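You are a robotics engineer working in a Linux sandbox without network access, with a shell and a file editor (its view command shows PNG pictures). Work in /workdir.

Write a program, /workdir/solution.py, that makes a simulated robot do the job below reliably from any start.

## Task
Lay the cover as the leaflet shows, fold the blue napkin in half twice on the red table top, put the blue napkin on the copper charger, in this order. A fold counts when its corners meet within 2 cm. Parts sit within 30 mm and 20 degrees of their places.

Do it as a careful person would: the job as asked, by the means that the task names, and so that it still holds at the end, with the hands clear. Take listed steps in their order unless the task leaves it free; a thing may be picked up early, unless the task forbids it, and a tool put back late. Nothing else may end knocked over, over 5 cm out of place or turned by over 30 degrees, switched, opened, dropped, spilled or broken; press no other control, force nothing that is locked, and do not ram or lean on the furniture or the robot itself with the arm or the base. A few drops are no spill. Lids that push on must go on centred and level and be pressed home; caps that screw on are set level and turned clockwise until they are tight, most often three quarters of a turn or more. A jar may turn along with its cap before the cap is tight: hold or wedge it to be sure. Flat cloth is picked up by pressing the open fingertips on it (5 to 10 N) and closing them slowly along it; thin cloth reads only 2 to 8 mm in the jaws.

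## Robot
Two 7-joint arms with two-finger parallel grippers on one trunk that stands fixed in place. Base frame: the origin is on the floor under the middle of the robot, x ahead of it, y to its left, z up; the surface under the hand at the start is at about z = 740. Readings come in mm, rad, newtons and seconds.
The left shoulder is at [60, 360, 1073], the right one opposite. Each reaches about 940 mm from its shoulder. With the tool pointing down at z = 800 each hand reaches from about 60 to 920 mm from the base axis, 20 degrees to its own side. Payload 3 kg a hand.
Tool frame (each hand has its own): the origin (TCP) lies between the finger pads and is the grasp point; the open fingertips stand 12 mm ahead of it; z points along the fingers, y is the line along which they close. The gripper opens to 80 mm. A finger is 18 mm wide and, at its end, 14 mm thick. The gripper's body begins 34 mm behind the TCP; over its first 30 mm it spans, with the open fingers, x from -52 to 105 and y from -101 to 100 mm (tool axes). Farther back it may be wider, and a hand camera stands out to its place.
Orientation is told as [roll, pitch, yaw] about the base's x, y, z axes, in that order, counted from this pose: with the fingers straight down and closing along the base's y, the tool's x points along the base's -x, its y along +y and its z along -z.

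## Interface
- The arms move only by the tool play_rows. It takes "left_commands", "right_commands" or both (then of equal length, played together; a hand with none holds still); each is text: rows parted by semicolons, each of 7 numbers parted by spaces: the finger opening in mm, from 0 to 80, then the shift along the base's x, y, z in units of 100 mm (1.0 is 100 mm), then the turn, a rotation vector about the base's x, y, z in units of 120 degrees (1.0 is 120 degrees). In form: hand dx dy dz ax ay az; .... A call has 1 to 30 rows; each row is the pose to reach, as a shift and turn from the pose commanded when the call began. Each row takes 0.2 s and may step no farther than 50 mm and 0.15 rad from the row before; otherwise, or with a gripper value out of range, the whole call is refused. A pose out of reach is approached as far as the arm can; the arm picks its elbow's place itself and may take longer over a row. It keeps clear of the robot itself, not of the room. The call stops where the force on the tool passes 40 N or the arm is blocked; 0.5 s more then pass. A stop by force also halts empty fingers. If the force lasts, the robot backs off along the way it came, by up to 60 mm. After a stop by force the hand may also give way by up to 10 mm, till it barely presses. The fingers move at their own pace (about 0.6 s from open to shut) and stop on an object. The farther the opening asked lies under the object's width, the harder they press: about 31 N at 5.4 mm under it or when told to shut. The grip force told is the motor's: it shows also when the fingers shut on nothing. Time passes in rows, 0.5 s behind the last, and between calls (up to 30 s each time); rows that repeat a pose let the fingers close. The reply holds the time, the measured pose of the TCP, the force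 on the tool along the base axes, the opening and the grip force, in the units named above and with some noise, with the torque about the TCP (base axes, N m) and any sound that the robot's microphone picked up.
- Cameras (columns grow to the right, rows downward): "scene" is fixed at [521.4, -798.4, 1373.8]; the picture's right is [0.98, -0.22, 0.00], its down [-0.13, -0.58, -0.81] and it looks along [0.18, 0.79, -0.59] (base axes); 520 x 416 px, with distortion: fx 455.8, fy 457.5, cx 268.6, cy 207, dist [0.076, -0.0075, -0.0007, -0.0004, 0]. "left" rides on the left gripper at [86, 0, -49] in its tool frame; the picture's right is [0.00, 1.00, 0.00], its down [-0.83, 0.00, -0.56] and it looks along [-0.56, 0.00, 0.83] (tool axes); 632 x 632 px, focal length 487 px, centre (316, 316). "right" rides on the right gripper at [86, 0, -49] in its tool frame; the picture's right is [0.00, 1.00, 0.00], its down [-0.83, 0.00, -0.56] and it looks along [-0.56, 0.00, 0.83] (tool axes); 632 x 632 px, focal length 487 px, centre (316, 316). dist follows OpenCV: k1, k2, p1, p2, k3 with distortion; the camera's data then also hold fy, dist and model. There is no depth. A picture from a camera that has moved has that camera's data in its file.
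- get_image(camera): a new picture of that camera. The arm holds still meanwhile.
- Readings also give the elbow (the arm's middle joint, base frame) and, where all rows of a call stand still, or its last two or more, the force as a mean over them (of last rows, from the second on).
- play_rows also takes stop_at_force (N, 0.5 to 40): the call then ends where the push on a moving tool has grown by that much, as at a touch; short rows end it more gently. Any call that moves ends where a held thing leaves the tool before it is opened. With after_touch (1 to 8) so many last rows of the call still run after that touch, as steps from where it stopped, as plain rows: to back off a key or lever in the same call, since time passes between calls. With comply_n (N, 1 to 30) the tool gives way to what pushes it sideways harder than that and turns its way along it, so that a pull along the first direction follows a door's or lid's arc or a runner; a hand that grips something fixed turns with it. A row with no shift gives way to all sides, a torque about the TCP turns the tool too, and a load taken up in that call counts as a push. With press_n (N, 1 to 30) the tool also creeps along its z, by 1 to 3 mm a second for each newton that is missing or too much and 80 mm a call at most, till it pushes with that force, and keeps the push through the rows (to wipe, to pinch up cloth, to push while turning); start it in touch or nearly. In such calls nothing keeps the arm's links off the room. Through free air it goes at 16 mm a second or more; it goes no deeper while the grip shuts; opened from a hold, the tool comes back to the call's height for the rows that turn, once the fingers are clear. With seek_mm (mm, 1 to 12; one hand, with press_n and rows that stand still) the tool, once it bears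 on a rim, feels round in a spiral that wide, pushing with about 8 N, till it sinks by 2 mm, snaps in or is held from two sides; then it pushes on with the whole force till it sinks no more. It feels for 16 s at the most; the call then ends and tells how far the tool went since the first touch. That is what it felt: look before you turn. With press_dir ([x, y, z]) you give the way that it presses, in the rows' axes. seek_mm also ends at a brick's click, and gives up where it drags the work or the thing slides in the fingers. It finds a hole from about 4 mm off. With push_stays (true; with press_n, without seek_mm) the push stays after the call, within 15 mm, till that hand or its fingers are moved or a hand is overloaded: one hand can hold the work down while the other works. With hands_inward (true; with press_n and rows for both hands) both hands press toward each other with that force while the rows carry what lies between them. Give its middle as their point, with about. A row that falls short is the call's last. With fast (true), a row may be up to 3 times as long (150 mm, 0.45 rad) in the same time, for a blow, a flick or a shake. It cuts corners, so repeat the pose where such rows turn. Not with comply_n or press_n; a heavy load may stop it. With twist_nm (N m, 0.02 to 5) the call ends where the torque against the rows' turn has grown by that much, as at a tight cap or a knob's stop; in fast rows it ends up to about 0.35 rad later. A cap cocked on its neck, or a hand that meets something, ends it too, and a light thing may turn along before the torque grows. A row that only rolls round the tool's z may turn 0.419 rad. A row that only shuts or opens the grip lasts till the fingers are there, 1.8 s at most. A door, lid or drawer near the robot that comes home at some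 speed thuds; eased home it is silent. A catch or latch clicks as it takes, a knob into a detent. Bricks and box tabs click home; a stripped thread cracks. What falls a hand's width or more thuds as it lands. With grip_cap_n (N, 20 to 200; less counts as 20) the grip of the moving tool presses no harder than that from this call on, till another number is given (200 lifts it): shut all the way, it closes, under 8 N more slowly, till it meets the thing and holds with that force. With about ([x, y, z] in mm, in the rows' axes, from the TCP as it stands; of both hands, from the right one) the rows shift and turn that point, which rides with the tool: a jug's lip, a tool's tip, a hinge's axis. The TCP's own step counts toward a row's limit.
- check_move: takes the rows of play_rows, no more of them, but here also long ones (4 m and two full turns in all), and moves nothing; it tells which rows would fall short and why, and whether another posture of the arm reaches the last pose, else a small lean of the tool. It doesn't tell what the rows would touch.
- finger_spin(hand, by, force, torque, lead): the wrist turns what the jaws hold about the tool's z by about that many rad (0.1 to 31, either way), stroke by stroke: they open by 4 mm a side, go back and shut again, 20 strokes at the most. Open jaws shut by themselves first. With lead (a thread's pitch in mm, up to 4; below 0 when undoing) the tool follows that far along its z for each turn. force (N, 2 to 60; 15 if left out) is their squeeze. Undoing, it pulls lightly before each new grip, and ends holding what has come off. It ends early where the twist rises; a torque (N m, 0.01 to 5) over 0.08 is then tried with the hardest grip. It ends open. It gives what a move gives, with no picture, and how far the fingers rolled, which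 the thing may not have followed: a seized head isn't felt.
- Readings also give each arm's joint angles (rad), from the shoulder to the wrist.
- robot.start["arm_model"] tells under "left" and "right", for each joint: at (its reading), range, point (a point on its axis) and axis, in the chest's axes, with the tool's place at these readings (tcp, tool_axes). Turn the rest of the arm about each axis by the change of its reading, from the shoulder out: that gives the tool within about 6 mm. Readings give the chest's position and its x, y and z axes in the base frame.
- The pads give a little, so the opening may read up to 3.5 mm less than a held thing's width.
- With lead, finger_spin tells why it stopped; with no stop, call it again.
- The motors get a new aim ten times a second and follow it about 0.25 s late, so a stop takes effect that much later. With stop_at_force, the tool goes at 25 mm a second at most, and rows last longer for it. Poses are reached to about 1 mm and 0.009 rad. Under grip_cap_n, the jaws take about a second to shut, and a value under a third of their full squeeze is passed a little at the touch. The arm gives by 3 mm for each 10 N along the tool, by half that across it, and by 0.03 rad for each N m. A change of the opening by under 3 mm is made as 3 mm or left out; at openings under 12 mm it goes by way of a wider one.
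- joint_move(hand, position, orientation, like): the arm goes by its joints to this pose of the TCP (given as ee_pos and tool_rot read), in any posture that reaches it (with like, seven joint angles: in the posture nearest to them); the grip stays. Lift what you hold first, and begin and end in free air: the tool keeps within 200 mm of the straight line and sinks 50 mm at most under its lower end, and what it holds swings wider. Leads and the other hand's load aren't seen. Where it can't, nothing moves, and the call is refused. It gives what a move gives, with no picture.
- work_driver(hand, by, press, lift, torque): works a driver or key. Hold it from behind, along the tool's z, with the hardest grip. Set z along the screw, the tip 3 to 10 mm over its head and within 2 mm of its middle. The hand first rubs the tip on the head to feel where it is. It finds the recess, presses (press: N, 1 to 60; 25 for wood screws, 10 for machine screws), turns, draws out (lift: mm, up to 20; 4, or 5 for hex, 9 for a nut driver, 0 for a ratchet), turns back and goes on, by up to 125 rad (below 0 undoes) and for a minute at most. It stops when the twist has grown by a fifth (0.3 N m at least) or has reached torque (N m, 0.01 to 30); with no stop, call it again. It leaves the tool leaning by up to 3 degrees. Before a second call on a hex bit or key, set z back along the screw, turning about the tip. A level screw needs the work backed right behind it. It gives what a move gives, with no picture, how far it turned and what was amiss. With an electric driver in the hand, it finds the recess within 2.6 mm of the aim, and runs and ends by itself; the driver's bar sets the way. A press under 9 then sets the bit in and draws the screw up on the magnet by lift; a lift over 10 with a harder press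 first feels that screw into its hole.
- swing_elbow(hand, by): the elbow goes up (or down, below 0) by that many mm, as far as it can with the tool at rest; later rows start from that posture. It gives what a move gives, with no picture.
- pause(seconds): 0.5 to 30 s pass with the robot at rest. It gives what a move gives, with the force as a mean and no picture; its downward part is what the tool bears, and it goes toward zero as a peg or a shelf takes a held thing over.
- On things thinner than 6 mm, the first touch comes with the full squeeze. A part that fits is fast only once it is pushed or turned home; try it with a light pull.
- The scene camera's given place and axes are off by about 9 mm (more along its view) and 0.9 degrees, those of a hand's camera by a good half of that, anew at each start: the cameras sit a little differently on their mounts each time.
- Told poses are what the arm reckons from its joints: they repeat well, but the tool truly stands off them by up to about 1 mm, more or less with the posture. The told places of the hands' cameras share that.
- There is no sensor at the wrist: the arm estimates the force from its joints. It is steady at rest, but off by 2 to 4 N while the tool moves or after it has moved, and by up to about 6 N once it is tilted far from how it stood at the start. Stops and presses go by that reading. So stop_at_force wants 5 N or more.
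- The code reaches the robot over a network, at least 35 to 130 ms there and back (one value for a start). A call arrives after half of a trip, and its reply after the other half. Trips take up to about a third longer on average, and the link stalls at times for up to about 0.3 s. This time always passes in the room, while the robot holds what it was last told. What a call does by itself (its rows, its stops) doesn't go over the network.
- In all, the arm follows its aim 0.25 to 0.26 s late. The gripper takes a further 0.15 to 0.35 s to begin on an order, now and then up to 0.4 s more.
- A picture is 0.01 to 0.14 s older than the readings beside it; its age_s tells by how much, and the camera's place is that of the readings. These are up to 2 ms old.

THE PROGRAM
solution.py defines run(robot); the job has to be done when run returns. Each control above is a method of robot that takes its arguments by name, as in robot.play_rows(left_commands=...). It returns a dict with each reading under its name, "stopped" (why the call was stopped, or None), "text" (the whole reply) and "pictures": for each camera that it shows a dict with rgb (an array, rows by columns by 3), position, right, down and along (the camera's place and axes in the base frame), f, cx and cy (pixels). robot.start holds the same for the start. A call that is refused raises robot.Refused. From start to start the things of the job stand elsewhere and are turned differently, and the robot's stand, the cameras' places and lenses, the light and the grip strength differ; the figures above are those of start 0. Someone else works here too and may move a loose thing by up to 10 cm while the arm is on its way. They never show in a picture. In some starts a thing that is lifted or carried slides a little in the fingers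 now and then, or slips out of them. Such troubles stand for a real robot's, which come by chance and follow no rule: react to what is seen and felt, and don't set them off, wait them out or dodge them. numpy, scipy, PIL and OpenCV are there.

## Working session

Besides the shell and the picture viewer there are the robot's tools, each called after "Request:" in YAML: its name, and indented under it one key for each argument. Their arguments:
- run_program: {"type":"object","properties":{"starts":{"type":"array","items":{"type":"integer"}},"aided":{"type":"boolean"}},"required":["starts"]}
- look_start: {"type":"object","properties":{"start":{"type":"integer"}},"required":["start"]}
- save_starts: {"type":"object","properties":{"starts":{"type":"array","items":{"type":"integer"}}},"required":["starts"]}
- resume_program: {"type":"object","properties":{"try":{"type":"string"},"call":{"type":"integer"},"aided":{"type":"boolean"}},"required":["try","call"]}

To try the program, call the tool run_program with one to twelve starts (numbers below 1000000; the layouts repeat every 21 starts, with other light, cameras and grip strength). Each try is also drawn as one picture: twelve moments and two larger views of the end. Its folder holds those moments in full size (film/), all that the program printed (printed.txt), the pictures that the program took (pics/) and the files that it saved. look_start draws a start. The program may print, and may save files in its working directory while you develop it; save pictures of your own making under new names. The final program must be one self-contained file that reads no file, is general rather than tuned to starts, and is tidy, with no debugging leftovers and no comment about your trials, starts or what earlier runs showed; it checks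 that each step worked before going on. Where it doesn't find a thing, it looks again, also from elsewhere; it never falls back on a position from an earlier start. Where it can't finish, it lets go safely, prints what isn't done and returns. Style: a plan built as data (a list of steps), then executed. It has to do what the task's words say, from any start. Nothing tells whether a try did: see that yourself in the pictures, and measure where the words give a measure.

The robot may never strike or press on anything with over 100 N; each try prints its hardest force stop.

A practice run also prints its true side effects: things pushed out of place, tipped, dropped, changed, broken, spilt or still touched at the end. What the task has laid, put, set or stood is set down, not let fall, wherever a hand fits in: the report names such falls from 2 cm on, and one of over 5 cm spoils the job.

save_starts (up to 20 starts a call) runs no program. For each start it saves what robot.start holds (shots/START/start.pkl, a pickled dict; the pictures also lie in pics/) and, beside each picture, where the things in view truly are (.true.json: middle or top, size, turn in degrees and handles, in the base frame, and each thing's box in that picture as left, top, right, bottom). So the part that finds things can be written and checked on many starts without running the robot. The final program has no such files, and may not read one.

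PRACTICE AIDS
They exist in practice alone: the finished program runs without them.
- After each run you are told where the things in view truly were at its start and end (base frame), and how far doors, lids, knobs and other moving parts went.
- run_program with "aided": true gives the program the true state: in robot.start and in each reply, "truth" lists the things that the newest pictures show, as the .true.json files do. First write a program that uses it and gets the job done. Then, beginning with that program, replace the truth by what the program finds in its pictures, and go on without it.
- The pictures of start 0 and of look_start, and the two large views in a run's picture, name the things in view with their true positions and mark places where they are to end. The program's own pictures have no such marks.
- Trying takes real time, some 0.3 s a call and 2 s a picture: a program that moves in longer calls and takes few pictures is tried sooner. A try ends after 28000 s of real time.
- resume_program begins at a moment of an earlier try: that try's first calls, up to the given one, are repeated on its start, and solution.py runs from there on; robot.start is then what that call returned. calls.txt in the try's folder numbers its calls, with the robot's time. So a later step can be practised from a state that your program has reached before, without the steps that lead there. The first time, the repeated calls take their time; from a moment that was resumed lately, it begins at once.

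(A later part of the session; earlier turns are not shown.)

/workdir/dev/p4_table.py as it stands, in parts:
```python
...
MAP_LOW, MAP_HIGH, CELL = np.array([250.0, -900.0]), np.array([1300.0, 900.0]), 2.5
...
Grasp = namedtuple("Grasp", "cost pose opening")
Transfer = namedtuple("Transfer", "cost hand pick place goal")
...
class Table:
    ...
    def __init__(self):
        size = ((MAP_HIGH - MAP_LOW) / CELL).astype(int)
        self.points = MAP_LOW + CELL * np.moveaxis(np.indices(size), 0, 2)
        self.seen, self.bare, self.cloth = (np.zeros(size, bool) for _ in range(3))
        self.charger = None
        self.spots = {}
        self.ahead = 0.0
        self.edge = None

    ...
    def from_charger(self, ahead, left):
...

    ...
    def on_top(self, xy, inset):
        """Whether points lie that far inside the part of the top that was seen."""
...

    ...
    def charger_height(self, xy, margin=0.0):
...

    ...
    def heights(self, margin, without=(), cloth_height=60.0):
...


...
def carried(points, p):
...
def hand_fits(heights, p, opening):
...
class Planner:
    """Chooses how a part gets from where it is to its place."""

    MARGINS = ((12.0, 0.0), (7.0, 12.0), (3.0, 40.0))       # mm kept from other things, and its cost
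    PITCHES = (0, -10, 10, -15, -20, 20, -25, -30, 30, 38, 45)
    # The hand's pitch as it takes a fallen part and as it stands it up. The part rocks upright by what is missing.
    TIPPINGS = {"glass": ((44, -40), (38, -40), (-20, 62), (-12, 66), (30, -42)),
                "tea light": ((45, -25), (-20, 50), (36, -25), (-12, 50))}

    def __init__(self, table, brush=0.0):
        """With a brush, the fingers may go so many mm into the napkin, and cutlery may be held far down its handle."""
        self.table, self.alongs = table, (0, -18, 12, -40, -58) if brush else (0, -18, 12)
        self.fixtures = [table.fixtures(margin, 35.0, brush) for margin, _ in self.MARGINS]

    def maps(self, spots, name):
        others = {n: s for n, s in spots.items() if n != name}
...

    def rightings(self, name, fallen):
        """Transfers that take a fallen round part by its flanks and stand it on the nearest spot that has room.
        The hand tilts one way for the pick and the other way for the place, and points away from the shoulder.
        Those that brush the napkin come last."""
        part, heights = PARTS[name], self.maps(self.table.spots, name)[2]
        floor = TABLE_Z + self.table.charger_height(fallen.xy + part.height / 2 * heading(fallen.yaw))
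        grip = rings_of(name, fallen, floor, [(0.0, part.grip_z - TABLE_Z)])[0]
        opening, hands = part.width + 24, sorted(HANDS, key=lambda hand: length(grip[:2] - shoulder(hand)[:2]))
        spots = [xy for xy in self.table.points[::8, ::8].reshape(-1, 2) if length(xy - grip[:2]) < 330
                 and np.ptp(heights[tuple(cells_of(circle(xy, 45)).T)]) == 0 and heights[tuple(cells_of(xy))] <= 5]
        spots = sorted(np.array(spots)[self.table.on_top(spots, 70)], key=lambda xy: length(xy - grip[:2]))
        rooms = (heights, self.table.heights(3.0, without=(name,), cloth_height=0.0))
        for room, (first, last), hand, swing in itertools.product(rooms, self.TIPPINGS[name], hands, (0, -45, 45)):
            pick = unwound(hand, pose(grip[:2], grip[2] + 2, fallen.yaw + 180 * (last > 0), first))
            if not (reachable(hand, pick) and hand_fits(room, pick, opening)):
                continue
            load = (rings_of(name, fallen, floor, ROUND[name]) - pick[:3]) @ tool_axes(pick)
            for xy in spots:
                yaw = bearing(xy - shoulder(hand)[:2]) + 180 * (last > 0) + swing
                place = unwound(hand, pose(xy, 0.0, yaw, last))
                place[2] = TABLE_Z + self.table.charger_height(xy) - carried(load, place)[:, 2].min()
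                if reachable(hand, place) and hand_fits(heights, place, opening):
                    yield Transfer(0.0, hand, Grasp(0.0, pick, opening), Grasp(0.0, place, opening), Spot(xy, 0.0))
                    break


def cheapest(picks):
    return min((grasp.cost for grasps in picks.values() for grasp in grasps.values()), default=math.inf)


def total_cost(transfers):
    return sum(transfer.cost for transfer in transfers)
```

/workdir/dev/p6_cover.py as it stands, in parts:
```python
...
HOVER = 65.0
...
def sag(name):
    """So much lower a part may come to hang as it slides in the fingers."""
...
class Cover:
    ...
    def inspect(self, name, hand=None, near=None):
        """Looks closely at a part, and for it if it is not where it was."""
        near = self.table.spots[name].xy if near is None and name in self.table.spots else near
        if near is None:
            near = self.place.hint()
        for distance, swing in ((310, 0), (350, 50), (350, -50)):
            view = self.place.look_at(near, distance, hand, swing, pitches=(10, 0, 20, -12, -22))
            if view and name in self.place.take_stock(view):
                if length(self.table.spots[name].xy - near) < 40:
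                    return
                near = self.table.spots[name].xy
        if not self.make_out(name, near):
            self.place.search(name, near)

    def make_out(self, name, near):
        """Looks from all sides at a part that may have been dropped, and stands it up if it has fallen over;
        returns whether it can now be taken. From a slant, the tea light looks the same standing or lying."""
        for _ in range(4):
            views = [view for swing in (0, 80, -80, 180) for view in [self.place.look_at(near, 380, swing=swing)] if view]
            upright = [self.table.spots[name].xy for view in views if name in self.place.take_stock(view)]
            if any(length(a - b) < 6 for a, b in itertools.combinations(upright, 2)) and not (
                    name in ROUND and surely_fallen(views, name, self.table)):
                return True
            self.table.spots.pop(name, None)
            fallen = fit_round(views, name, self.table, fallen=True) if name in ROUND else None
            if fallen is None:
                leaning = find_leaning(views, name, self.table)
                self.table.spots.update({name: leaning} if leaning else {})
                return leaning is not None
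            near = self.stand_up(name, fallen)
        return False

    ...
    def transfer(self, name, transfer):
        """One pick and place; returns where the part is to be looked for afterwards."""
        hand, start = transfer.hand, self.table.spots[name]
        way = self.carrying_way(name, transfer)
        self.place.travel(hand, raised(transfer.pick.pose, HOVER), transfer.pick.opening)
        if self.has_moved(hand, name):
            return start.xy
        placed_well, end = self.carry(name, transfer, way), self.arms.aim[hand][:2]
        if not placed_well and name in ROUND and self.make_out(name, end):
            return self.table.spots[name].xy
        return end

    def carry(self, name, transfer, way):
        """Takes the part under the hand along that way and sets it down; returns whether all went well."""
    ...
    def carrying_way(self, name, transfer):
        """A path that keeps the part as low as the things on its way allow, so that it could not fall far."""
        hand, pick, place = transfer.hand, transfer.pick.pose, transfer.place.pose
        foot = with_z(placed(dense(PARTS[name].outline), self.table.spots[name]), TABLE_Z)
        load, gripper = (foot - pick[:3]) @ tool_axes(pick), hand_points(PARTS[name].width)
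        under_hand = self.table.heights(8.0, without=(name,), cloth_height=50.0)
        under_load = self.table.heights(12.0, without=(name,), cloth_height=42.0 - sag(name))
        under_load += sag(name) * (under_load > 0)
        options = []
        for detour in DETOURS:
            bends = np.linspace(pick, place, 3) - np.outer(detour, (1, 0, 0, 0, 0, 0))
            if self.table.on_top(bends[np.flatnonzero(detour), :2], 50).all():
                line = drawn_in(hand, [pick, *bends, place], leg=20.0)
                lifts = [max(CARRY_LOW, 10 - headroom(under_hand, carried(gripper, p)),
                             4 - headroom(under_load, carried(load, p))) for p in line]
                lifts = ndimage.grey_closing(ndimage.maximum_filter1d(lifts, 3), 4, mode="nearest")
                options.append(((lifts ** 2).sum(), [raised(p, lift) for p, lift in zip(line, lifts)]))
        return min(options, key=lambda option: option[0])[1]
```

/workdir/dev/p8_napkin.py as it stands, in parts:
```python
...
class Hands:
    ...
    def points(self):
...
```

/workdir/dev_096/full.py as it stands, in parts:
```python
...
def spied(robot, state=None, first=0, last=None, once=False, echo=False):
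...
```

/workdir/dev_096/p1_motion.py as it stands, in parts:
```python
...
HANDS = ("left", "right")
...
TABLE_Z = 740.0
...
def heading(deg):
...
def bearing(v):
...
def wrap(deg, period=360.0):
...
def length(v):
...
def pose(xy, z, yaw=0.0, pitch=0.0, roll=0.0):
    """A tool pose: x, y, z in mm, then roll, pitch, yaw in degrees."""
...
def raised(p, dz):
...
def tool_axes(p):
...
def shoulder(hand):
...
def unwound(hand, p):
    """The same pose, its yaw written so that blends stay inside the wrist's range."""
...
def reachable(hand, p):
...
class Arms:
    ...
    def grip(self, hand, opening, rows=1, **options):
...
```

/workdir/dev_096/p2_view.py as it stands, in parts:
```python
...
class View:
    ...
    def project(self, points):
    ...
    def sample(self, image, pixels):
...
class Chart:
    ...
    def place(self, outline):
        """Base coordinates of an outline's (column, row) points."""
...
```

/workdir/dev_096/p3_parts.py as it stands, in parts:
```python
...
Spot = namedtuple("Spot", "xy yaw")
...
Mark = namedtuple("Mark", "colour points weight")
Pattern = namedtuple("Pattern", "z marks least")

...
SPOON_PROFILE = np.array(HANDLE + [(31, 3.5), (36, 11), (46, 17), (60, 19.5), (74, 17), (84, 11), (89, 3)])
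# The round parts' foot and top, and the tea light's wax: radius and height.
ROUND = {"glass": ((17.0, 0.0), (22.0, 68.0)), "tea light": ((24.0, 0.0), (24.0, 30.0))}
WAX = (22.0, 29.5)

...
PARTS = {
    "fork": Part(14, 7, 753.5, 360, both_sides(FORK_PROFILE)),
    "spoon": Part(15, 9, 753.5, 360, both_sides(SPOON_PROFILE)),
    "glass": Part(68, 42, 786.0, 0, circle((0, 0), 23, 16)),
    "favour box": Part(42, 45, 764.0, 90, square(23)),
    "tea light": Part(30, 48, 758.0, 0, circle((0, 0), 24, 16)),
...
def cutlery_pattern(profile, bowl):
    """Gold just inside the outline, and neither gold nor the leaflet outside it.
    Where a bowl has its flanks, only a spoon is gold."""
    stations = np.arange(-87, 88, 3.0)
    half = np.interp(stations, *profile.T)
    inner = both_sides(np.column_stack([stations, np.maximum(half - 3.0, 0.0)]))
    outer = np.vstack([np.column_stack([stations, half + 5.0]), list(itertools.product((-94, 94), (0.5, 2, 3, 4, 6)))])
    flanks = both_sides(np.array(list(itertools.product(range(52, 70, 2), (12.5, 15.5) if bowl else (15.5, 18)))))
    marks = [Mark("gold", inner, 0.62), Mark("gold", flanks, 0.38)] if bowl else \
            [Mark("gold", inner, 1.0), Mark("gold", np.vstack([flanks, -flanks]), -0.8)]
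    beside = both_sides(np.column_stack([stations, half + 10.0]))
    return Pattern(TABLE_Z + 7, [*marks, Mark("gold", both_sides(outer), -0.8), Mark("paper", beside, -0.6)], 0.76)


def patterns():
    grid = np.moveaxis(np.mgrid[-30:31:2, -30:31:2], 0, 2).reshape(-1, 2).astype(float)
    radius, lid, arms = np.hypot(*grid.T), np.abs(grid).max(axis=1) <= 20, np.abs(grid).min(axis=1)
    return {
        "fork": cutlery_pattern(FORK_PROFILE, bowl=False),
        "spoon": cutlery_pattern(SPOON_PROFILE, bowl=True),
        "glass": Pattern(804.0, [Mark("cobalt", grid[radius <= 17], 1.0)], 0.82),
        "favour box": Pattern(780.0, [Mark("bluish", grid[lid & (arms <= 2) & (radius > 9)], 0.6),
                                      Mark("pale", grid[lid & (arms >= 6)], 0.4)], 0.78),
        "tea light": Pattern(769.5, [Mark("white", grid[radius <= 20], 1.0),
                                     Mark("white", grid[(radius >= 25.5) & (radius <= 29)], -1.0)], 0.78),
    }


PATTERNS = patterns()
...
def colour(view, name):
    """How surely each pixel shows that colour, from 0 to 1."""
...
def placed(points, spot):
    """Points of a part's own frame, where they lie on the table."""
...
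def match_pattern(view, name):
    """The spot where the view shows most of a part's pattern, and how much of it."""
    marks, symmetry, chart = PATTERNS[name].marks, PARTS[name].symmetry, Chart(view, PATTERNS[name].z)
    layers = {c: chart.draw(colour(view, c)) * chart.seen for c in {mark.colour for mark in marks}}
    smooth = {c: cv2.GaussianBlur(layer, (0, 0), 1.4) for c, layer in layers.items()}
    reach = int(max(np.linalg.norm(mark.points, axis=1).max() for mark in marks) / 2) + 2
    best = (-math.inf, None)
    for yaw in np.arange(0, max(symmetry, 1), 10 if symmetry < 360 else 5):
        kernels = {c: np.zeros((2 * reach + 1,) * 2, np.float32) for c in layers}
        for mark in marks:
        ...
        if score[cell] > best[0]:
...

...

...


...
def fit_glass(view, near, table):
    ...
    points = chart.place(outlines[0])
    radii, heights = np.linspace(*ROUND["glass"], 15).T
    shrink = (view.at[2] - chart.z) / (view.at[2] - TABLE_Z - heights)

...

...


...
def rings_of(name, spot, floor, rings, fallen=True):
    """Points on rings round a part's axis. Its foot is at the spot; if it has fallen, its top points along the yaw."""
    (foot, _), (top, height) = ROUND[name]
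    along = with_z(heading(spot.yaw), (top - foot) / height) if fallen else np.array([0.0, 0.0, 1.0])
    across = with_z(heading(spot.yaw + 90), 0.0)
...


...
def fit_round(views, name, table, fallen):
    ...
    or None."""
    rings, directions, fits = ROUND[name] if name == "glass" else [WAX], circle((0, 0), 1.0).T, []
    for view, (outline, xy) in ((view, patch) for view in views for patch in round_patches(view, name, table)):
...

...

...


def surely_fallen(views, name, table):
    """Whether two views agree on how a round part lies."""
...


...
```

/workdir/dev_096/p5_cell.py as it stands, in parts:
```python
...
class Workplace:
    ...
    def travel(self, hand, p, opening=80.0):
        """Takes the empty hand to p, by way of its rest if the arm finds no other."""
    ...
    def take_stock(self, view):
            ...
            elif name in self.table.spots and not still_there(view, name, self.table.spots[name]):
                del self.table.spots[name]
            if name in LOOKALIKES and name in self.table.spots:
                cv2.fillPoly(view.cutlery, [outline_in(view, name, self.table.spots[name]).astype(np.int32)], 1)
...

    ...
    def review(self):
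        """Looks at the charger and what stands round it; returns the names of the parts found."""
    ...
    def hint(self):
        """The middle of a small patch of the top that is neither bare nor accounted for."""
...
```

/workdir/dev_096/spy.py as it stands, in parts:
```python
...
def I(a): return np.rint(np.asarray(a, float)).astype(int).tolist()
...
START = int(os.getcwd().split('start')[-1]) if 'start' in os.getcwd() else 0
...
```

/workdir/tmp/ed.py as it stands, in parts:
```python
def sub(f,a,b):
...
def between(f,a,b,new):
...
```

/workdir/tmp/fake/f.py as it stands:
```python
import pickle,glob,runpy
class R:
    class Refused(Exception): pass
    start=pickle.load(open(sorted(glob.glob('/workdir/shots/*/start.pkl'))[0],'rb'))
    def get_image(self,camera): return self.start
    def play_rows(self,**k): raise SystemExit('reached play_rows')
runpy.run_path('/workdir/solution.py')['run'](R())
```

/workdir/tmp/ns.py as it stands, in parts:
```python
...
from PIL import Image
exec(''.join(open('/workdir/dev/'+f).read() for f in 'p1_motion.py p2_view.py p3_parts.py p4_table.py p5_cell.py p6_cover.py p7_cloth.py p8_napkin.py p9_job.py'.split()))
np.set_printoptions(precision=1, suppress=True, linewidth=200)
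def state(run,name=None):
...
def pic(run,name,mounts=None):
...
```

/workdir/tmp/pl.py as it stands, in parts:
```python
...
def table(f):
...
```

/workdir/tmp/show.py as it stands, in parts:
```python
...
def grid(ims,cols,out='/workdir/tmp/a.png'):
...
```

```bash
cd /workdir; grep -n "ROUND\|match_pattern\|hint(" dev/p[1-9]_*.py | grep -v _old; cat > tmp/e.py <<'E'
exec(open('tmp/ed.py').read())
f='p3_parts.py'
sub(f,'''Pattern = namedtuple("Pattern", "z marks least")''','''Pattern = namedtuple("Pattern", "z marks least symmetry")''')
sub(f,'''# The round parts' foot and top, and the tea light's wax: radius and height.
ROUND = {"glass": ((17.0, 0.0), (22.0, 68.0)), "tea light": ((24.0, 0.0), (24.0, 30.0))}
''','''# Foot and top of the parts that can fall over, and the tea light's wax: radius and height.
BODIES = {"glass": ((17.0, 0.0), (22.0, 68.0)), "tea light": ((24.0, 0.0), (24.0, 30.0)),
          "favour box": ((22.5, 0.0), (22.5, 40.0))}
ROUND = ("glass", "tea light")
''')
sub(f,'''Mark("paper", beside, -0.6)], 0.76)''','''Mark("paper", beside, -0.6)], 0.76, 360)''')
sub(f,'''1.0)], 0.82),''','''1.0)], 0.82, 0),''')
sub(f,'''                                      Mark("pale", grid[lid & (arms >= 6)], 0.4)], 0.78),
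''','''                                      Mark("pale", grid[lid & (arms >= 6)], 0.4)], 0.78, 90),
        "box's side": Pattern(785.0, [Mark("bluish", grid[side & (across <= 2)], 0.5),
                                      Mark("pale", grid[side & (across >= 6)], 0.5),
                                      Mark("bluish", grid[side & (across >= 6)], -1.5)], 0.85, 180),
''')
sub(f,'''np.abs(grid).min(axis=1)
    return {''','''np.abs(grid).min(axis=1)
    side, across = lid & (np.abs(grid[:, 0]) <= 18), np.abs(grid[:, 1])
    return {''')
sub(f,'''-1.0)], 0.78),
    }''','''-1.0)], 0.78, 0),
    }''')
sub(f,'''PATTERNS[name].marks, PARTS[name].symmetry, Chart''','''PATTERNS[name].marks, PATTERNS[name].symmetry, Chart''')
sub(f,'''= ROUND[name]
''','''= BODIES[name]
''')
sub(f,'''np.linspace(*ROUND["glass"], 15)''','''np.linspace(*BODIES["glass"], 15)''')
sub(f,'''= ROUND[name] if name == "glass"''','''= BODIES[name] if name == "glass"''')
sub(f,'''def surely_fallen(''','''def find_toppled_box(views):
    """How the box lies on its side, with one band of ribbon on top; or None. The ribbons cross on its lid."""
    matches = [(view, spot) for view in views for spot, share in [match_pattern(view, "box's side")]
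               if share > PATTERNS["box's side"].least]
    agreeing = max(([(view, b) for view, b in matches if length(a.xy - b.xy) < 8 and abs(wrap(a.yaw - b.yaw, 180)) < 10]
                    for _, a in matches), key=len, default=[])
    face, votes = np.array(list(itertools.product((-16, -12, -8, 8, 12, 16), range(6, 38, 2)))), np.zeros(2)
    for (view, spot), half in itertools.product(agreeing, (0, 180)):
        end = Spot(spot.xy + 20 * heading(spot.yaw + half), spot.yaw + half)
        facing = (view.at[:2] - end.xy) @ heading(end.yaw) / (view.at[2] - TABLE_Z)
        if facing > 0.15:
            pixels = view.project(np.column_stack([placed(face[:, :1] * (0, 1), end), TABLE_Z + face[:, 1]]))
            votes += facing * (view.sample(colour(view, "bluish"), pixels).mean() - 0.08) * heading(end.yaw)
    if len(agreeing) < 2 or length(votes) < 0.015:
        return None
    return Spot(np.mean([spot.xy for _, spot in agreeing], axis=0) - 20 * heading(bearing(votes)), bearing(votes))


def surely_fallen(''')
f='p4_table.py'
sub(f,'''        self.spots = {}
''','''        self.spots = {}
        self.lost = {}          # where a part was when it went missing
''')
sub(f,'''                "tea light": ((45, -25), (-20, 50), (36, -25), (-12, 50))}''','''                "tea light": ((45, -25), (-20, 50), (36, -25), (-12, 50)),
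                "favour box": ((45, -28), (-20, 52), (36, -32), (-12, 56))}''')
sub(f,'''        Those that brush the napkin come last."""''','''        Those that brush the napkin or the cutlery come last."""''')
sub(f,'''        opening, hands = part.width + 24, sorted(HANDS, key=lambda hand: length(grip[:2] - shoulder(hand)[:2]))
''','''        hands = sorted(HANDS, key=lambda hand: length(grip[:2] - shoulder(hand)[:2]))
''')
sub(f,'''        rooms = (heights, self.table.heights(3.0, without=(name,), cloth_height=0.0))
        for room, (first, last), hand, swing in itertools.product(rooms, self.TIPPINGS[name], hands, (0, -45, 45)):
''','''        rooms = [heights, *(self.table.heights(3.0, without, 0.0) for without in ((name,), (name, "fork", "spoon")))]
        for room, opening, (first, last), hand, swing in itertools.product(
                rooms, (part.width + 24, part.width + 12), self.TIPPINGS[name], hands, (0, -45, 45)):
''')
sub(f,'''floor, ROUND[name])''','''floor, BODIES[name])''')
sub(f,'''take a fallen round part by''','''take a fallen part by''')
f='p5_cell.py'
sub(f,'''                del self.table.spots[name]
''','''                self.table.lost[name] = self.table.spots.pop(name).xy
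''')
f='p6_cover.py'
sub(f,'''            near = self.place.hint()
''','''            near = self.table.lost.pop(name) if name in self.table.lost else self.place.hint()
''')
sub(f,'''if name in ROUND else None
''','''if name in ROUND else None
            if name == "favour box":
                fallen = find_toppled_box(views)
''')
sub(f,'''        if not placed_well and name in ROUND and self.make_out(name, end):
            return self.table.spots[name].xy
        return end
''','''        if not placed_well:
            self.place.review()
            if name in ROUND and self.make_out(name, end):
                return self.table.spots[name].xy
        return end
''')
sub(f,'''        under_load += sag(name) * (under_load > 0)
''','''        under_load += sag(name) * (under_load > 0) + 15.0 * (under_load > 60)
''')
E
python3 tmp/e.py; cat > tmp/t20.py <<'E'
exec(open('/workdir/tmp/ns.py').read())
run='098_start10538'
t,m=state(run)
fs=[f.split('/')[-1][:-4] for f in sorted(glob.glob('/workdir/runs/%s/pics/*.png'%run))]
fs=[f for f in fs if 139<=int(f[:3])<=232 and 'scene' not in f]
V={f:pic(run,f,m) for f in fs}
for f in fs:
    a,b=match_pattern(V[f],"box's side"),match_pattern(V[f],'favour box')
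    print(f,a[0].xy,int(a[0].yaw),'%.2f'%a[1],'| up %.2f'%b[1])
for g in (['199_right','201_right'],['194_right','197_right'],['220_right','222_right'],['213_right','215_right','218_right'],['157_right','159_right','168_right'],['139_right','142_right','144_right']):
    s=find_toppled_box([V[f] for f in g]); print(g,s)
    if s: 
        t.spots.pop('favour box',None); print(next(Planner(t).rightings('favour box',s),None))
t,m=state('098_start10531','s_140.pkl')
for r in itertools.islice(Planner(t).rightings('glass',Spot(np.array([668.1,73.9]),190.9)),4): print(r)
E
python3 tmp/t20.py
```

```text
dev/p3_parts.py:14:ROUND = {"glass": ((17.0, 0.0), (22.0, 68.0)), "tea light": ((24.0, 0.0), (24.0, 30.0))}
dev/p3_parts.py:103:def match_pattern(view, name):
dev/p3_parts.py:153:    radii, heights = np.linspace(*ROUND["glass"], 15).T
dev/p3_parts.py:168:    spot, share = match_pattern(view, name)
dev/p3_parts.py:172:        other, other_share = match_pattern(view, LOOKALIKES[name])
dev/p3_parts.py:182:    (foot, _), (top, height) = ROUND[name]
dev/p3_parts.py:210:    rings, directions, fits = ROUND[name] if name == "glass" else [WAX], circle((0, 0), 1.0).T, []
dev/p3_parts.py:234:    matches = sorted((match_pattern(view, name) for view in views), key=lambda match: -match[1])
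dev/p4_table.py:356:            load = (rings_of(name, fallen, floor, ROUND[name]) - pick[:3]) @ tool_axes(pick)
dev/p5_cell.py:174:                self.search(name, self.hint())
dev/p5_cell.py:185:    def hint(self):
dev/p6_cover.py:41:            near = self.place.hint()
dev/p6_cover.py:58:                    name in ROUND and surely_fallen(views, name, self.table)):
dev/p6_cover.py:61:            fallen = fit_round(views, name, self.table, fallen=True) if name in ROUND else None
dev/p6_cover.py:157:        if not placed_well and name in ROUND and self.make_out(name, end):
139_right [1003.5 -345.3] 9 0.88 | up 1.00
142_right [ 993.2 -359. ] -4 0.76 | up 0.99
144_right [ 778. -474.] 0 0.78 | up 1.00
146_right [ 804. -500.] -81 0.94 | up 0.99
157_right [ 720.9 -407.5] -32 0.94 | up 0.74
159_right [ 721.7 -407.5] -12 0.87 | up 0.98
161_right [ 726.8 -409.9] -21 0.99 | up 0.70
168_right [ 722.2 -407.6] -27 0.95 | up 0.80
170_right [ 725.6 -409.3] -20 0.99 | up 0.69
177_right [ 717.1 -411.2] -32 0.79 | up 0.67
179_right [ 718.5 -412.3] -9 0.84 | up 0.92
181_right [ 718.7 -413. ] -19 0.98 | up 0.68
192_right [ 795.5 -141.3] -77 1.00 | up 0.70
194_right [ 794.2 -141.5] -77 1.00 | up 0.70
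197_right [ 795.6 -142. ] -77 1.00 | up 0.70
199_right [ 795.4 -141.9] -77 1.00 | up 0.70
201_right [ 794. -143.] -77 1.00 | up 0.70
203_right [ 796.3 -140.8] -77 1.00 | up 0.70
213_right [ 809. -128.] 0 1.00 | up 0.70
215_right [ 807.2 -127. ] 0 1.00 | up 0.70
218_right [ 808.7 -129. ] 0 1.00 | up 0.70
220_right [ 808. -129.] 0 1.00 | up 0.70
222_right [ 806.8 -128. ] 0 1.00 | up 0.70
224_right [ 808.  -127.4] -1 1.00 | up 0.70
226_right [ 808. -127.] 0 1.00 | up 0.70
228_right [ 807. -128.] 0 1.00 | up 0.70
231_right [ 809. -128.] 0 1.00 | up 0.70
['199_right', '201_right'] Spot(xy=array([ 790.2, -123. ]), yaw=-77.20956720464505)
None
['194_right', '197_right'] Spot(xy=array([ 790.4, -122.2]), yaw=-77.0767461435597)
None
['220_right', '222_right'] Spot(xy=array([ 787.4, -128.5]), yaw=-7.016709298534876e-15)
None
['213_right', '215_right', '218_right'] Spot(xy=array([ 788.3, -128. ]), yaw=-0.048728646024824886)
None
['157_right', '159_right', '168_right'] Spot(xy=array([ 704.3, -397.4]), yaw=-30.226193478679026)
None
['139_right', '142_right', '144_right'] None
Transfer(cost=0.0, hand='left', pick=Grasp(cost=0.0, pose=array([ 622.9,   65.2,  762.4,    0. ,   38. , -169.1]), opening=54), place=Grasp(cost=0.0, pose=array([810. , 140. , 788.4,   0. , -40. , -16.3]), opening=54), goal=Spot(xy=array([810., 140.]), yaw=0.0))
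Transfer(cost=0.0, hand='left', pick=Grasp(cost=0.0, pose=array([ 622.9,   65.2,  762.4,    0. ,   38. , -169.1]), opening=54), place=Grasp(cost=0.0, pose=array([750. , 120. , 788.4,   0. , -40. , -64.2]), opening=54), goal=Spot(xy=array([750., 120.]), yaw=0.0))
Transfer(cost=0.0, hand='left', pick=Grasp(cost=0.0, pose=array([ 622.9,   65.2,  762.4,    0. ,   38. , -169.1]), opening=54), place=Grasp(cost=0.0, pose=array([690. ,  80. , 788.4,   0. , -40. ,  21. ]), opening=54), goal=Spot(xy=array([690.,  80.]), yaw=0.0))
Transfer(cost=0.0, hand='right', pick=Grasp(cost=0.0, pose=array([622.9,  65.2, 762.4,   0. ,  38. , 190.9]), opening=54), place=Grasp(cost=0.0, pose=array([690. ,  80. , 788.4,   0. , -40. ,  34.9]), opening=54), goal=Spot(xy=array([690.,  80.]), yaw=0.0))
```

```bash
cd /workdir; cat > tmp/e.py <<'E'
exec(open('tmp/ed.py').read())
f='p3_parts.py'
sub(f,'''-1.5)], 0.85, 180),''','''-1.5)], 0.9, 180),''')
sub(f,'''    if len(agreeing) < 2 or length(votes) < 0.015:
        return None
''','''    if len(agreeing) < 2 or length(votes) < 0.015 or max(match_pattern(view, "favour box")[1] for view in views) > 0.8:
        return None
''')
f='p4_table.py'
between(f,'''    def rightings(self, name, fallen):''','''def cheapest(picks):''','''    def rightings(self, name, fallen):
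        """Transfers that stand a fallen part up: the hand tilts one way for the pick and the other way for the place.
        Then those that only lay it down again with more room round it, its top toward the arm."""
        yield from self.turnings(name, fallen, [(*pitches, 180 * (pitches[1] > 0)) for pitches in self.TIPPINGS[name]], 0, 45)
        yield from self.turnings(name, fallen, [(pitch, pitch, half) for pitch in (0, -15, 15, -25) for half in (0, 180)], 180, 90)

    def turnings(self, name, fallen, tilts, facing, space):
        """Transfers that take a fallen part by its flanks to the nearest spot with that much space round it. A tilt tells
        the pitches at pick and place and the hand's turn on the part. Those that brush napkin or cutlery come last."""
        part, heights = PARTS[name], self.maps(self.table.spots, name)[2]
        floor = TABLE_Z + self.table.charger_height(fallen.xy + part.height / 2 * heading(fallen.yaw))
        grip = rings_of(name, fallen, floor, [(0.0, part.grip_z - TABLE_Z)])[0]
        hands = sorted(HANDS, key=lambda hand: length(grip[:2] - shoulder(hand)[:2]))
        roomy = (CELL * ndimage.distance_transform_edt(heights <= 5) >= space) & self.table.on_top(self.table.points, 70)
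        spots = sorted(self.table.points[::8, ::8][roomy[::8, ::8]], key=lambda xy: length(xy - grip[:2]))[:400]
        rooms = [heights, *(self.table.heights(3.0, without, 0.0) for without in ((name,), (name, "fork", "spoon")))]
        for room, opening, (first, last, half), hand, swing in itertools.product(
                rooms, (part.width + 24, part.width + 12), tilts, hands, (0, -45, 45)):
            pick = unwound(hand, pose(grip[:2], grip[2] + 2, fallen.yaw + half, first))
            if not (reachable(hand, pick) and hand_fits(room, pick, opening)):
                continue
            load = (rings_of(name, fallen, floor, BODIES[name]) - pick[:3]) @ tool_axes(pick)
            for xy in spots:
                place = unwound(hand, pose(xy, 0.0, bearing(xy - shoulder(hand)[:2]) + facing + half + swing, last))
                place[2] = TABLE_Z + self.table.charger_height(xy) - carried(load, place)[:, 2].min()
                if reachable(hand, place) and hand_fits(heights, place, opening):
                    yield Transfer(0.0, hand, Grasp(0.0, pick, opening), Grasp(0.0, place, opening), Spot(xy, 0.0))
                    break


''')
E
python3 tmp/e.py; python3 tmp/t20.py | tail -15; cat > dev/e27.py <<'E'


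def run(robot):
    plan_of = make_plan
    def planned(place):
        plan = plan_of(place)
        cover, table, name = plan[7].action.__self__, place.table, 'favour box'
        def truth():
            for cam in ('right', 'left', 'scene'):
                for t in place.arms.robot.get_image(camera=cam).get('truth', []):
                    if 'box' in t['name']: return t
        def topple(k, target=None):
            cover.inspect(name)
            P = Planner(table); heights = P.maps(table.spots, name)[2]; s = table.spots[name]
            grid = table.points[::8, ::8][((CELL * ndimage.distance_transform_edt(heights <= 0) >= 32) & table.on_top(table.points, 70))[::8, ::8]]
            grid = sorted(grid, key=lambda xy: length(xy - (s.xy if target is None else target)))[:150]
            for turn, hand in itertools.product((0, 90, 180, 270), HANDS[::-1]):
                pick = unwound(hand, pose(s.xy, 764, s.yaw + turn, -20))
                if not (reachable(hand, pick) and hand_fits(heights, pick, 66.0)): continue
                load = (rings_of(name, s, TABLE_Z, BODIES[name], False) - pick[:3]) @ tool_axes(pick)
                for xy, dy in itertools.product(grid, (0, 25, -25)):
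                    p = unwound(hand, pose(xy, 0, k + dy, 48)); p[2] = TABLE_Z - carried(load, p)[:, 2].min()
                    if reachable(hand, p) and hand_fits(heights, p, 66.0):
                        place.travel(hand, raised(pick, HOVER), 66.0)
                        print('topple', hand, I(pick), I(p), cover.carry(name, Transfer(0, hand, Grasp(0, pick, 66.0), Grasp(0, p, 66.0), Spot(xy, 0.)), [raised(pick, 90), raised(p, 90)]))
                        return xy
            print('cannot topple')
        def trial(k, target):
            def f():
                xy = topple(k, None if target is None else table.from_charger(*target)); print(truth())
                cover.inspect(name, near=xy); print('after', table.spots[name], truth())
            return f
        su = cover.stand_up
        cover.stand_up = lambda n, f: (print('  fallen', n, f), su(n, f))[1]
        ca = cover.carry
        cover.carry = lambda n, t, w: (print('  carry', t.hand, I(t.pick.pose), I(t.place.pose), t.pick.opening), ca(n, t, w))[1]
        ks = np.roll([180, 120, 90, 200, 60, 150], START % 6)
        plan[1:6] = [s._replace(action=trial(k, t), attempts=1) for s, k, t in zip(plan[1:6], ks, (None, (159, 100), (120, -200), None, None))]
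        return plan
    globals()['make_plan'] = planned
    spied(robot, last=4)
E
./mk2.sh p9_job.py spy.py full.py e27.py; cd tmp/fake; python3 f.py
```

```text
231_right [ 809. -128.] 0 1.00 | up 0.70
['199_right', '201_right'] Spot(xy=array([ 790.2, -123. ]), yaw=-77.20956720464505)
None
['194_right', '197_right'] Spot(xy=array([ 790.4, -122.2]), yaw=-77.0767461435597)
None
['220_right', '222_right'] Spot(xy=array([ 787.4, -128.5]), yaw=-7.016709298534876e-15)
Transfer(cost=0.0, hand='right', pick=Grasp(cost=0.0, pose=array([ 811.4, -128.5,  764.5,    0. ,    0. ,   -0. ]), opening=69), place=Grasp(cost=0.0, pose=array([ 650. , -260. ,  769.5,    0. ,    0. ,  189.6]), opening=69), goal=Spot(xy=array([ 650., -260.]), yaw=0.0))
['213_right', '215_right', '218_right'] Spot(xy=array([ 788.3, -128. ]), yaw=-0.048728646024824886)
Transfer(cost=0.0, hand='right', pick=Grasp(cost=0.0, pose=array([ 812.3, -128. ,  764.5,    0. ,    0. ,   -0. ]), opening=69), place=Grasp(cost=0.0, pose=array([ 650. , -260. ,  769.5,    0. ,    0. ,  189.6]), opening=69), goal=Spot(xy=array([ 650., -260.]), yaw=0.0))
['157_right', '159_right', '168_right'] None
['139_right', '142_right', '144_right'] None
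Transfer(cost=0.0, hand='left', pick=Grasp(cost=0.0, pose=array([ 622.9,   65.2,  762.4,    0. ,   38. , -169.1]), opening=54), place=Grasp(cost=0.0, pose=array([810. , 140. , 788.4,   0. , -40. , -16.3]), opening=54), goal=Spot(xy=array([810., 140.]), yaw=0.0))
Transfer(cost=0.0, hand='left', pick=Grasp(cost=0.0, pose=array([ 622.9,   65.2,  762.4,    0. ,   38. , -169.1]), opening=54), place=Grasp(cost=0.0, pose=array([750. , 120. , 788.4,   0. , -40. , -64.2]), opening=54), goal=Spot(xy=array([750., 120.]), yaw=0.0))
Transfer(cost=0.0, hand='left', pick=Grasp(cost=0.0, pose=array([ 622.9,   65.2,  762.4,    0. ,   38. , -169.1]), opening=54), place=Grasp(cost=0.0, pose=array([690. ,  80. , 788.4,   0. , -40. ,  21. ]), opening=54), goal=Spot(xy=array([690.,  80.]), yaw=0.0))
Transfer(cost=0.0, hand='right', pick=Grasp(cost=0.0, pose=array([622.9,  65.2, 762.4,   0. ,  38. , 190.9]), opening=54), place=Grasp(cost=0.0, pose=array([690. ,  80. , 788.4,   0. , -40. ,  34.9]), opening=54), goal=Spot(xy=array([690.,  80.]), yaw=0.0))
2460 ../solution.py
reached play_rows
```

```bash
cd /workdir; cat > tmp/e.py <<'E'
exec(open('tmp/ed.py').read())
f='p4_table.py'
sub(f,'''        for room, opening, (first, last, half), hand, swing in itertools.product(
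                rooms, (part.width + 24, part.width + 12), tilts, hands, (0, -45, 45)):
            pick = unwound(hand, pose(grip[:2], grip[2] + 2, fallen.yaw + half, first))
''','''        for room, (slack, up), (first, last, half), hand, swing in itertools.product(
                rooms, ((24, 2), (12, 2), (12, 7)), tilts, hands, (0, -45, 45)):
            pick, opening = unwound(hand, pose(grip[:2], grip[2] + up, fallen.yaw + half, first)), part.width + slack
''')
E
python3 tmp/e.py; python3 tmp/t20.py | tail -15 | head -4;./mk2.sh p9_job.py spy.py full.py e27.py
```

```text
231_right [ 809. -128.] 0 1.00 | up 0.70
['199_right', '201_right'] Spot(xy=array([ 790.2, -123. ]), yaw=-77.20956720464505)
Transfer(cost=0.0, hand='right', pick=Grasp(cost=0.0, pose=array([ 795.6, -146.4,  769.5,    0. ,   45. ,  -77.2]), opening=57), place=Grasp(cost=0.0, pose=array([ 830. , -180. ,  771.6,    0. ,  -28. ,   13.2]), opening=57), goal=Spot(xy=array([ 830., -180.]), yaw=0.0))
['194_right', '197_right'] Spot(xy=array([ 790.4, -122.2]), yaw=-77.0767461435597)
2460 ../solution.py
```

Request:
run_program:
  starts: [10600,10601,10602,10603,10604,10605]
  aided: true

```text
start 10600: the program ran to its end; ended at 292 s after 158 calls; force stops 0; side effects: none; picture: runs/099_start10600/film.png
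truly, at the start (base frame, mm): dessert fork middle [818.0, 240.0, 746.0], turned -72.0 degrees; dessert spoon middle [730.0, 326.0, 747.0], turned -83.0 degrees; blue shot glass middle [734.0, 144.0, 774.0], turned -102.0 degrees; pink favour box middle [872.0, -389.0, 761.0], turned -56.0 degrees; gold tea light middle [762.0, 44.0, 755.0], turned -114.0 degrees; blue napkin middle [588.0, 220.0, 758.0], its own corners [[619.0, 304.0, 742.0], [673.0, 174.0, 741.0], [638.0, 104.0, 741.0], [505.0, 228.0, 741.0]], 29% lying open; red table top top [810.0, 0.0, 740.0], turned -90.0 degrees; cover charger top [650.0, -170.0, 745.0], turned -90.0 degrees; copper charger middle [650.0, -170.0, 747.0], turned -90.0 degrees
truly, at the end (base frame, mm): dessert fork middle [818.0, 240.0, 746.0], turned -72.0 degrees; dessert spoon middle [730.0, 326.0, 747.0], turned -83.0 degrees; blue shot glass middle [734.0, 144.0, 774.0], turned -102.0 degrees; pink favour box middle [771.0, -378.0, 762.0], turned 172.0 degrees; gold tea light middle [762.0, 44.0, 755.0], turned -114.0 degrees; blue napkin middle [588.0, 220.0, 758.0], its own corners [[619.0, 304.0, 742.0], [673.0, 174.0, 741.0], [638.0, 104.0, 741.0], [505.0, 228.0, 741.0]], 29% lying open; red table top top [810.0, 0.0, 740.0], turned -90.0 degrees; cover charger top [650.0, -170.0, 745.0], turned -90.0 degrees
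UNDONE ['3@292 the favour box is not to be seen']

start 10601: the program ran to its end; ended at 201 s after 109 calls; force stops 0; side effects: none; picture: runs/099_start10601/film.png
truly, at the start (base frame, mm): dessert fork middle [882.0, 181.0, 746.0], turned -104.0 degrees; dessert spoon middle [756.0, 204.0, 747.0], turned -93.0 degrees; blue shot glass middle [702.0, 33.0, 774.0], turned -123.0 degrees; pink favour box middle [802.0, -474.0, 761.0], turned -84.0 degrees; gold tea light middle [785.0, -49.0, 755.0], turned -119.0 degrees; blue napkin middle [588.0, 120.0, 758.0], its own corners [[619.0, 205.0, 742.0], [673.0, 74.0, 741.0], [638.0, 4.0, 741.0], [505.0, 128.0, 741.0]], 29% lying open; red table top top [810.0, -100.0, 740.0], turned -90.0 degrees; cover charger top [650.0, -270.0, 745.0], turned -90.0 degrees; copper charger middle [650.0, -270.0, 747.0], turned -90.0 degrees
truly, at the end (base frame, mm): dessert fork middle [882.0, 181.0, 746.0], turned -104.0 degrees; dessert spoon middle [756.0, 204.0, 747.0], turned -93.0 degrees; blue shot glass middle [702.0, 33.0, 774.0], turned -123.0 degrees; pink favour box middle [807.0, -474.0, 762.0], turned 30.0 degrees; gold tea light middle [785.0, -49.0, 755.0], turned -119.0 degrees; blue napkin middle [588.0, 120.0, 758.0], its own corners [[619.0, 205.0, 742.0], [673.0, 74.0, 741.0], [638.0, 4.0, 741.0], [505.0, 128.0, 741.0]], 29% lying open; red table top top [810.0, -100.0, 740.0], turned -90.0 degrees; cover charger top [650.0, -270.0, 745.0], turned -90.0 degrees; copper charger middle [650.0, -270.0, 747.0], turned -90.0 degrees
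UNDONE ['1@201 the favour box is not to be seen']

start 10602: the program ran to its end; ended at 332 s after 170 calls; force stops 0; side effects: none; picture: runs/099_start10602/film.png
truly, at the start (base frame, mm): dessert fork middle [851.0, 291.0, 746.0], turned -96.0 degrees; dessert spoon middle [746.0, 280.0, 747.0], turned -112.0 degrees; blue shot glass middle [709.0, 79.0, 774.0], turned -62.0 degrees; pink favour box middle [845.0, -295.0, 761.0], turned -75.0 degrees; gold tea light middle [863.0, -77.0, 755.0], turned -85.0 degrees; blue napkin middle [588.0, 220.0, 758.0], its own corners [[619.0, 304.0, 742.0], [673.0, 174.0, 741.0], [638.0, 104.0, 741.0], [505.0, 228.0, 741.0]], 29% lying open; red table top top [810.0, 0.0, 740.0], turned -90.0 degrees; cover charger top [650.0, -170.0, 745.0], turned -90.0 degrees; copper charger middle [650.0, -170.0, 747.0], turned -90.0 degrees; leaflet middle [1015.0, -51.0, 873.0], turned -93.0 degrees
truly, at the end (base frame, mm): dessert fork middle [851.0, 291.0, 746.0], turned -96.0 degrees; dessert spoon middle [746.0, 280.0, 747.0], turned -112.0 degrees; pink favour box middle [766.0, -352.0, 762.0], turned 25.0 degrees; gold tea light middle [863.0, -77.0, 755.0], turned -85.0 degrees; cover charger top [650.0, -170.0, 745.0], turned -90.0 degrees
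UNDONE ['3@331 the favour box is not to be seen']

start 10603: the program ran to its end; ended at 386 s after 175 calls; force stops 0; side effects: none; picture: runs/099_start10603/film.png
truly, at the start (base frame, mm): dessert fork middle [845.0, 333.0, 746.0], turned -72.0 degrees; dessert spoon middle [725.0, 281.0, 747.0], turned -84.0 degrees; blue shot glass middle [820.0, 122.0, 774.0], turned -116.0 degrees; pink favour box middle [777.0, -384.0, 761.0], turned -53.0 degrees; gold tea light middle [701.0, 106.0, 755.0], turned -86.0 degrees; blue napkin middle [588.0, 220.0, 758.0], its own corners [[619.0, 304.0, 742.0], [673.0, 174.0, 741.0], [638.0, 104.0, 741.0], [505.0, 228.0, 741.0]], 29% lying open; red table top top [810.0, 0.0, 740.0], turned -90.0 degrees; cover charger top [650.0, -170.0, 745.0], turned -90.0 degrees; copper charger middle [650.0, -170.0, 747.0], turned -90.0 degrees
truly, at the end (base frame, mm): dessert fork middle [845.0, 333.0, 746.0], turned -72.0 degrees; dessert spoon middle [725.0, 281.0, 747.0], turned -84.0 degrees; blue shot glass middle [820.0, 122.0, 774.0], turned -116.0 degrees; pink favour box middle [759.0, -363.0, 761.0], turned -87.0 degrees; gold tea light middle [701.0, 106.0, 755.0], turned -86.0 degrees; blue napkin middle [588.0, 220.0, 758.0], its own corners [[619.0, 304.0, 742.0], [673.0, 174.0, 741.0], [638.0, 104.0, 741.0], [505.0, 228.0, 741.0]], 29% lying open; red table top top [810.0, 0.0, 740.0], turned -90.0 degrees; cover charger top [650.0, -170.0, 745.0], turned -90.0 degrees; copper charger middle [650.0, -170.0, 747.0], turned -90.0 degrees; leaflet middle [968.0, -25.0, 873.0], turned -90.0 degrees
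DONE []

start 10604: the program ran to its end; ended at 229 s after 116 calls; force stops 0; side effects: none; picture: runs/099_start10604/film.png
truly, at the start (base frame, mm): dessert fork middle [919.0, 310.0, 746.0], turned -71.0 degrees; dessert spoon middle [759.0, 304.0, 747.0], turned -84.0 degrees; blue shot glass middle [730.0, 100.0, 774.0], turned -95.0 degrees; pink favour box middle [806.0, -434.0, 761.0], turned -113.0 degrees; gold tea light middle [809.0, 76.0, 755.0], turned -112.0 degrees; blue napkin middle [588.0, 220.0, 758.0], its own corners [[619.0, 304.0, 742.0], [673.0, 174.0, 741.0], [638.0, 104.0, 741.0], [505.0, 228.0, 741.0]], 29% lying open; red table top top [810.0, 0.0, 740.0], turned -90.0 degrees; cover charger top [650.0, -170.0, 745.0], turned -90.0 degrees; copper charger middle [650.0, -170.0, 747.0], turned -90.0 degrees; leaflet middle [989.0, -81.0, 873.0], turned -95.0 degrees
truly, at the end (base frame, mm): dessert fork middle [919.0, 310.0, 746.0], turned -71.0 degrees; dessert spoon middle [759.0, 304.0, 747.0], turned -84.0 degrees; blue shot glass middle [730.0, 100.0, 774.0], turned -95.0 degrees; pink favour box middle [775.0, -157.0, 773.0], turned 7.0 degrees; gold tea light middle [809.0, 76.0, 755.0], turned -112.0 degrees; blue napkin middle [588.0, 220.0, 758.0], its own corners [[619.0, 304.0, 742.0], [673.0, 174.0, 741.0], [638.0, 104.0, 741.0], [505.0, 228.0, 741.0]], 29% lying open; red table top top [810.0, 0.0, 740.0], turned -90.0 degrees; cover charger top [650.0, -170.0, 745.0], turned -90.0 degrees; leaflet middle [989.0, -81.0, 873.0], turned -95.0 degrees; copper charger middle [650.0, -170.0, 747.0], turned -90.0 degrees
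DONE []

start 10605: the program ran to its end; ended at 778 s after 504 calls; force stops 0; side effects: none; picture: runs/099_start10605/film.png
truly, at the start (base frame, mm): dessert fork middle [831.0, 275.0, 746.0], turned -92.0 degrees; dessert spoon middle [764.0, 339.0, 747.0], turned -94.0 degrees; blue shot glass middle [736.0, 136.0, 774.0], turned -62.0 degrees; pink favour box middle [856.0, -436.0, 761.0], turned -82.0 degrees; gold tea light middle [813.0, 103.0, 755.0], turned -95.0 degrees; blue napkin middle [588.0, 220.0, 758.0], its own corners [[619.0, 304.0, 742.0], [673.0, 174.0, 741.0], [638.0, 104.0, 741.0], [505.0, 228.0, 741.0]], 29% lying open; red table top top [810.0, 0.0, 740.0], turned -90.0 degrees; cover charger top [650.0, -170.0, 745.0], turned -90.0 degrees; copper charger middle [650.0, -170.0, 747.0], turned -90.0 degrees
truly, at the end (base frame, mm): dessert fork middle [831.0, 275.0, 746.0], turned -92.0 degrees; dessert spoon middle [764.0, 339.0, 747.0], turned -94.0 degrees; blue shot glass middle [736.0, 136.0, 774.0], turned -62.0 degrees; pink favour box middle [886.0, -342.0, 762.0], turned 73.0 degrees; gold tea light middle [813.0, 103.0, 755.0], turned -95.0 degrees; blue napkin middle [588.0, 220.0, 758.0], its own corners [[619.0, 304.0, 742.0], [673.0, 174.0, 741.0], [638.0, 104.0, 741.0], [505.0, 228.0, 741.0]], 29% lying open; red table top top [810.0, 0.0, 740.0], turned -90.0 degrees; cover charger top [650.0, -170.0, 745.0], turned -90.0 degrees; copper charger middle [650.0, -170.0, 747.0], turned -90.0 degrees
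UNDONE ['2@778 the favour box is not to be seen']
```

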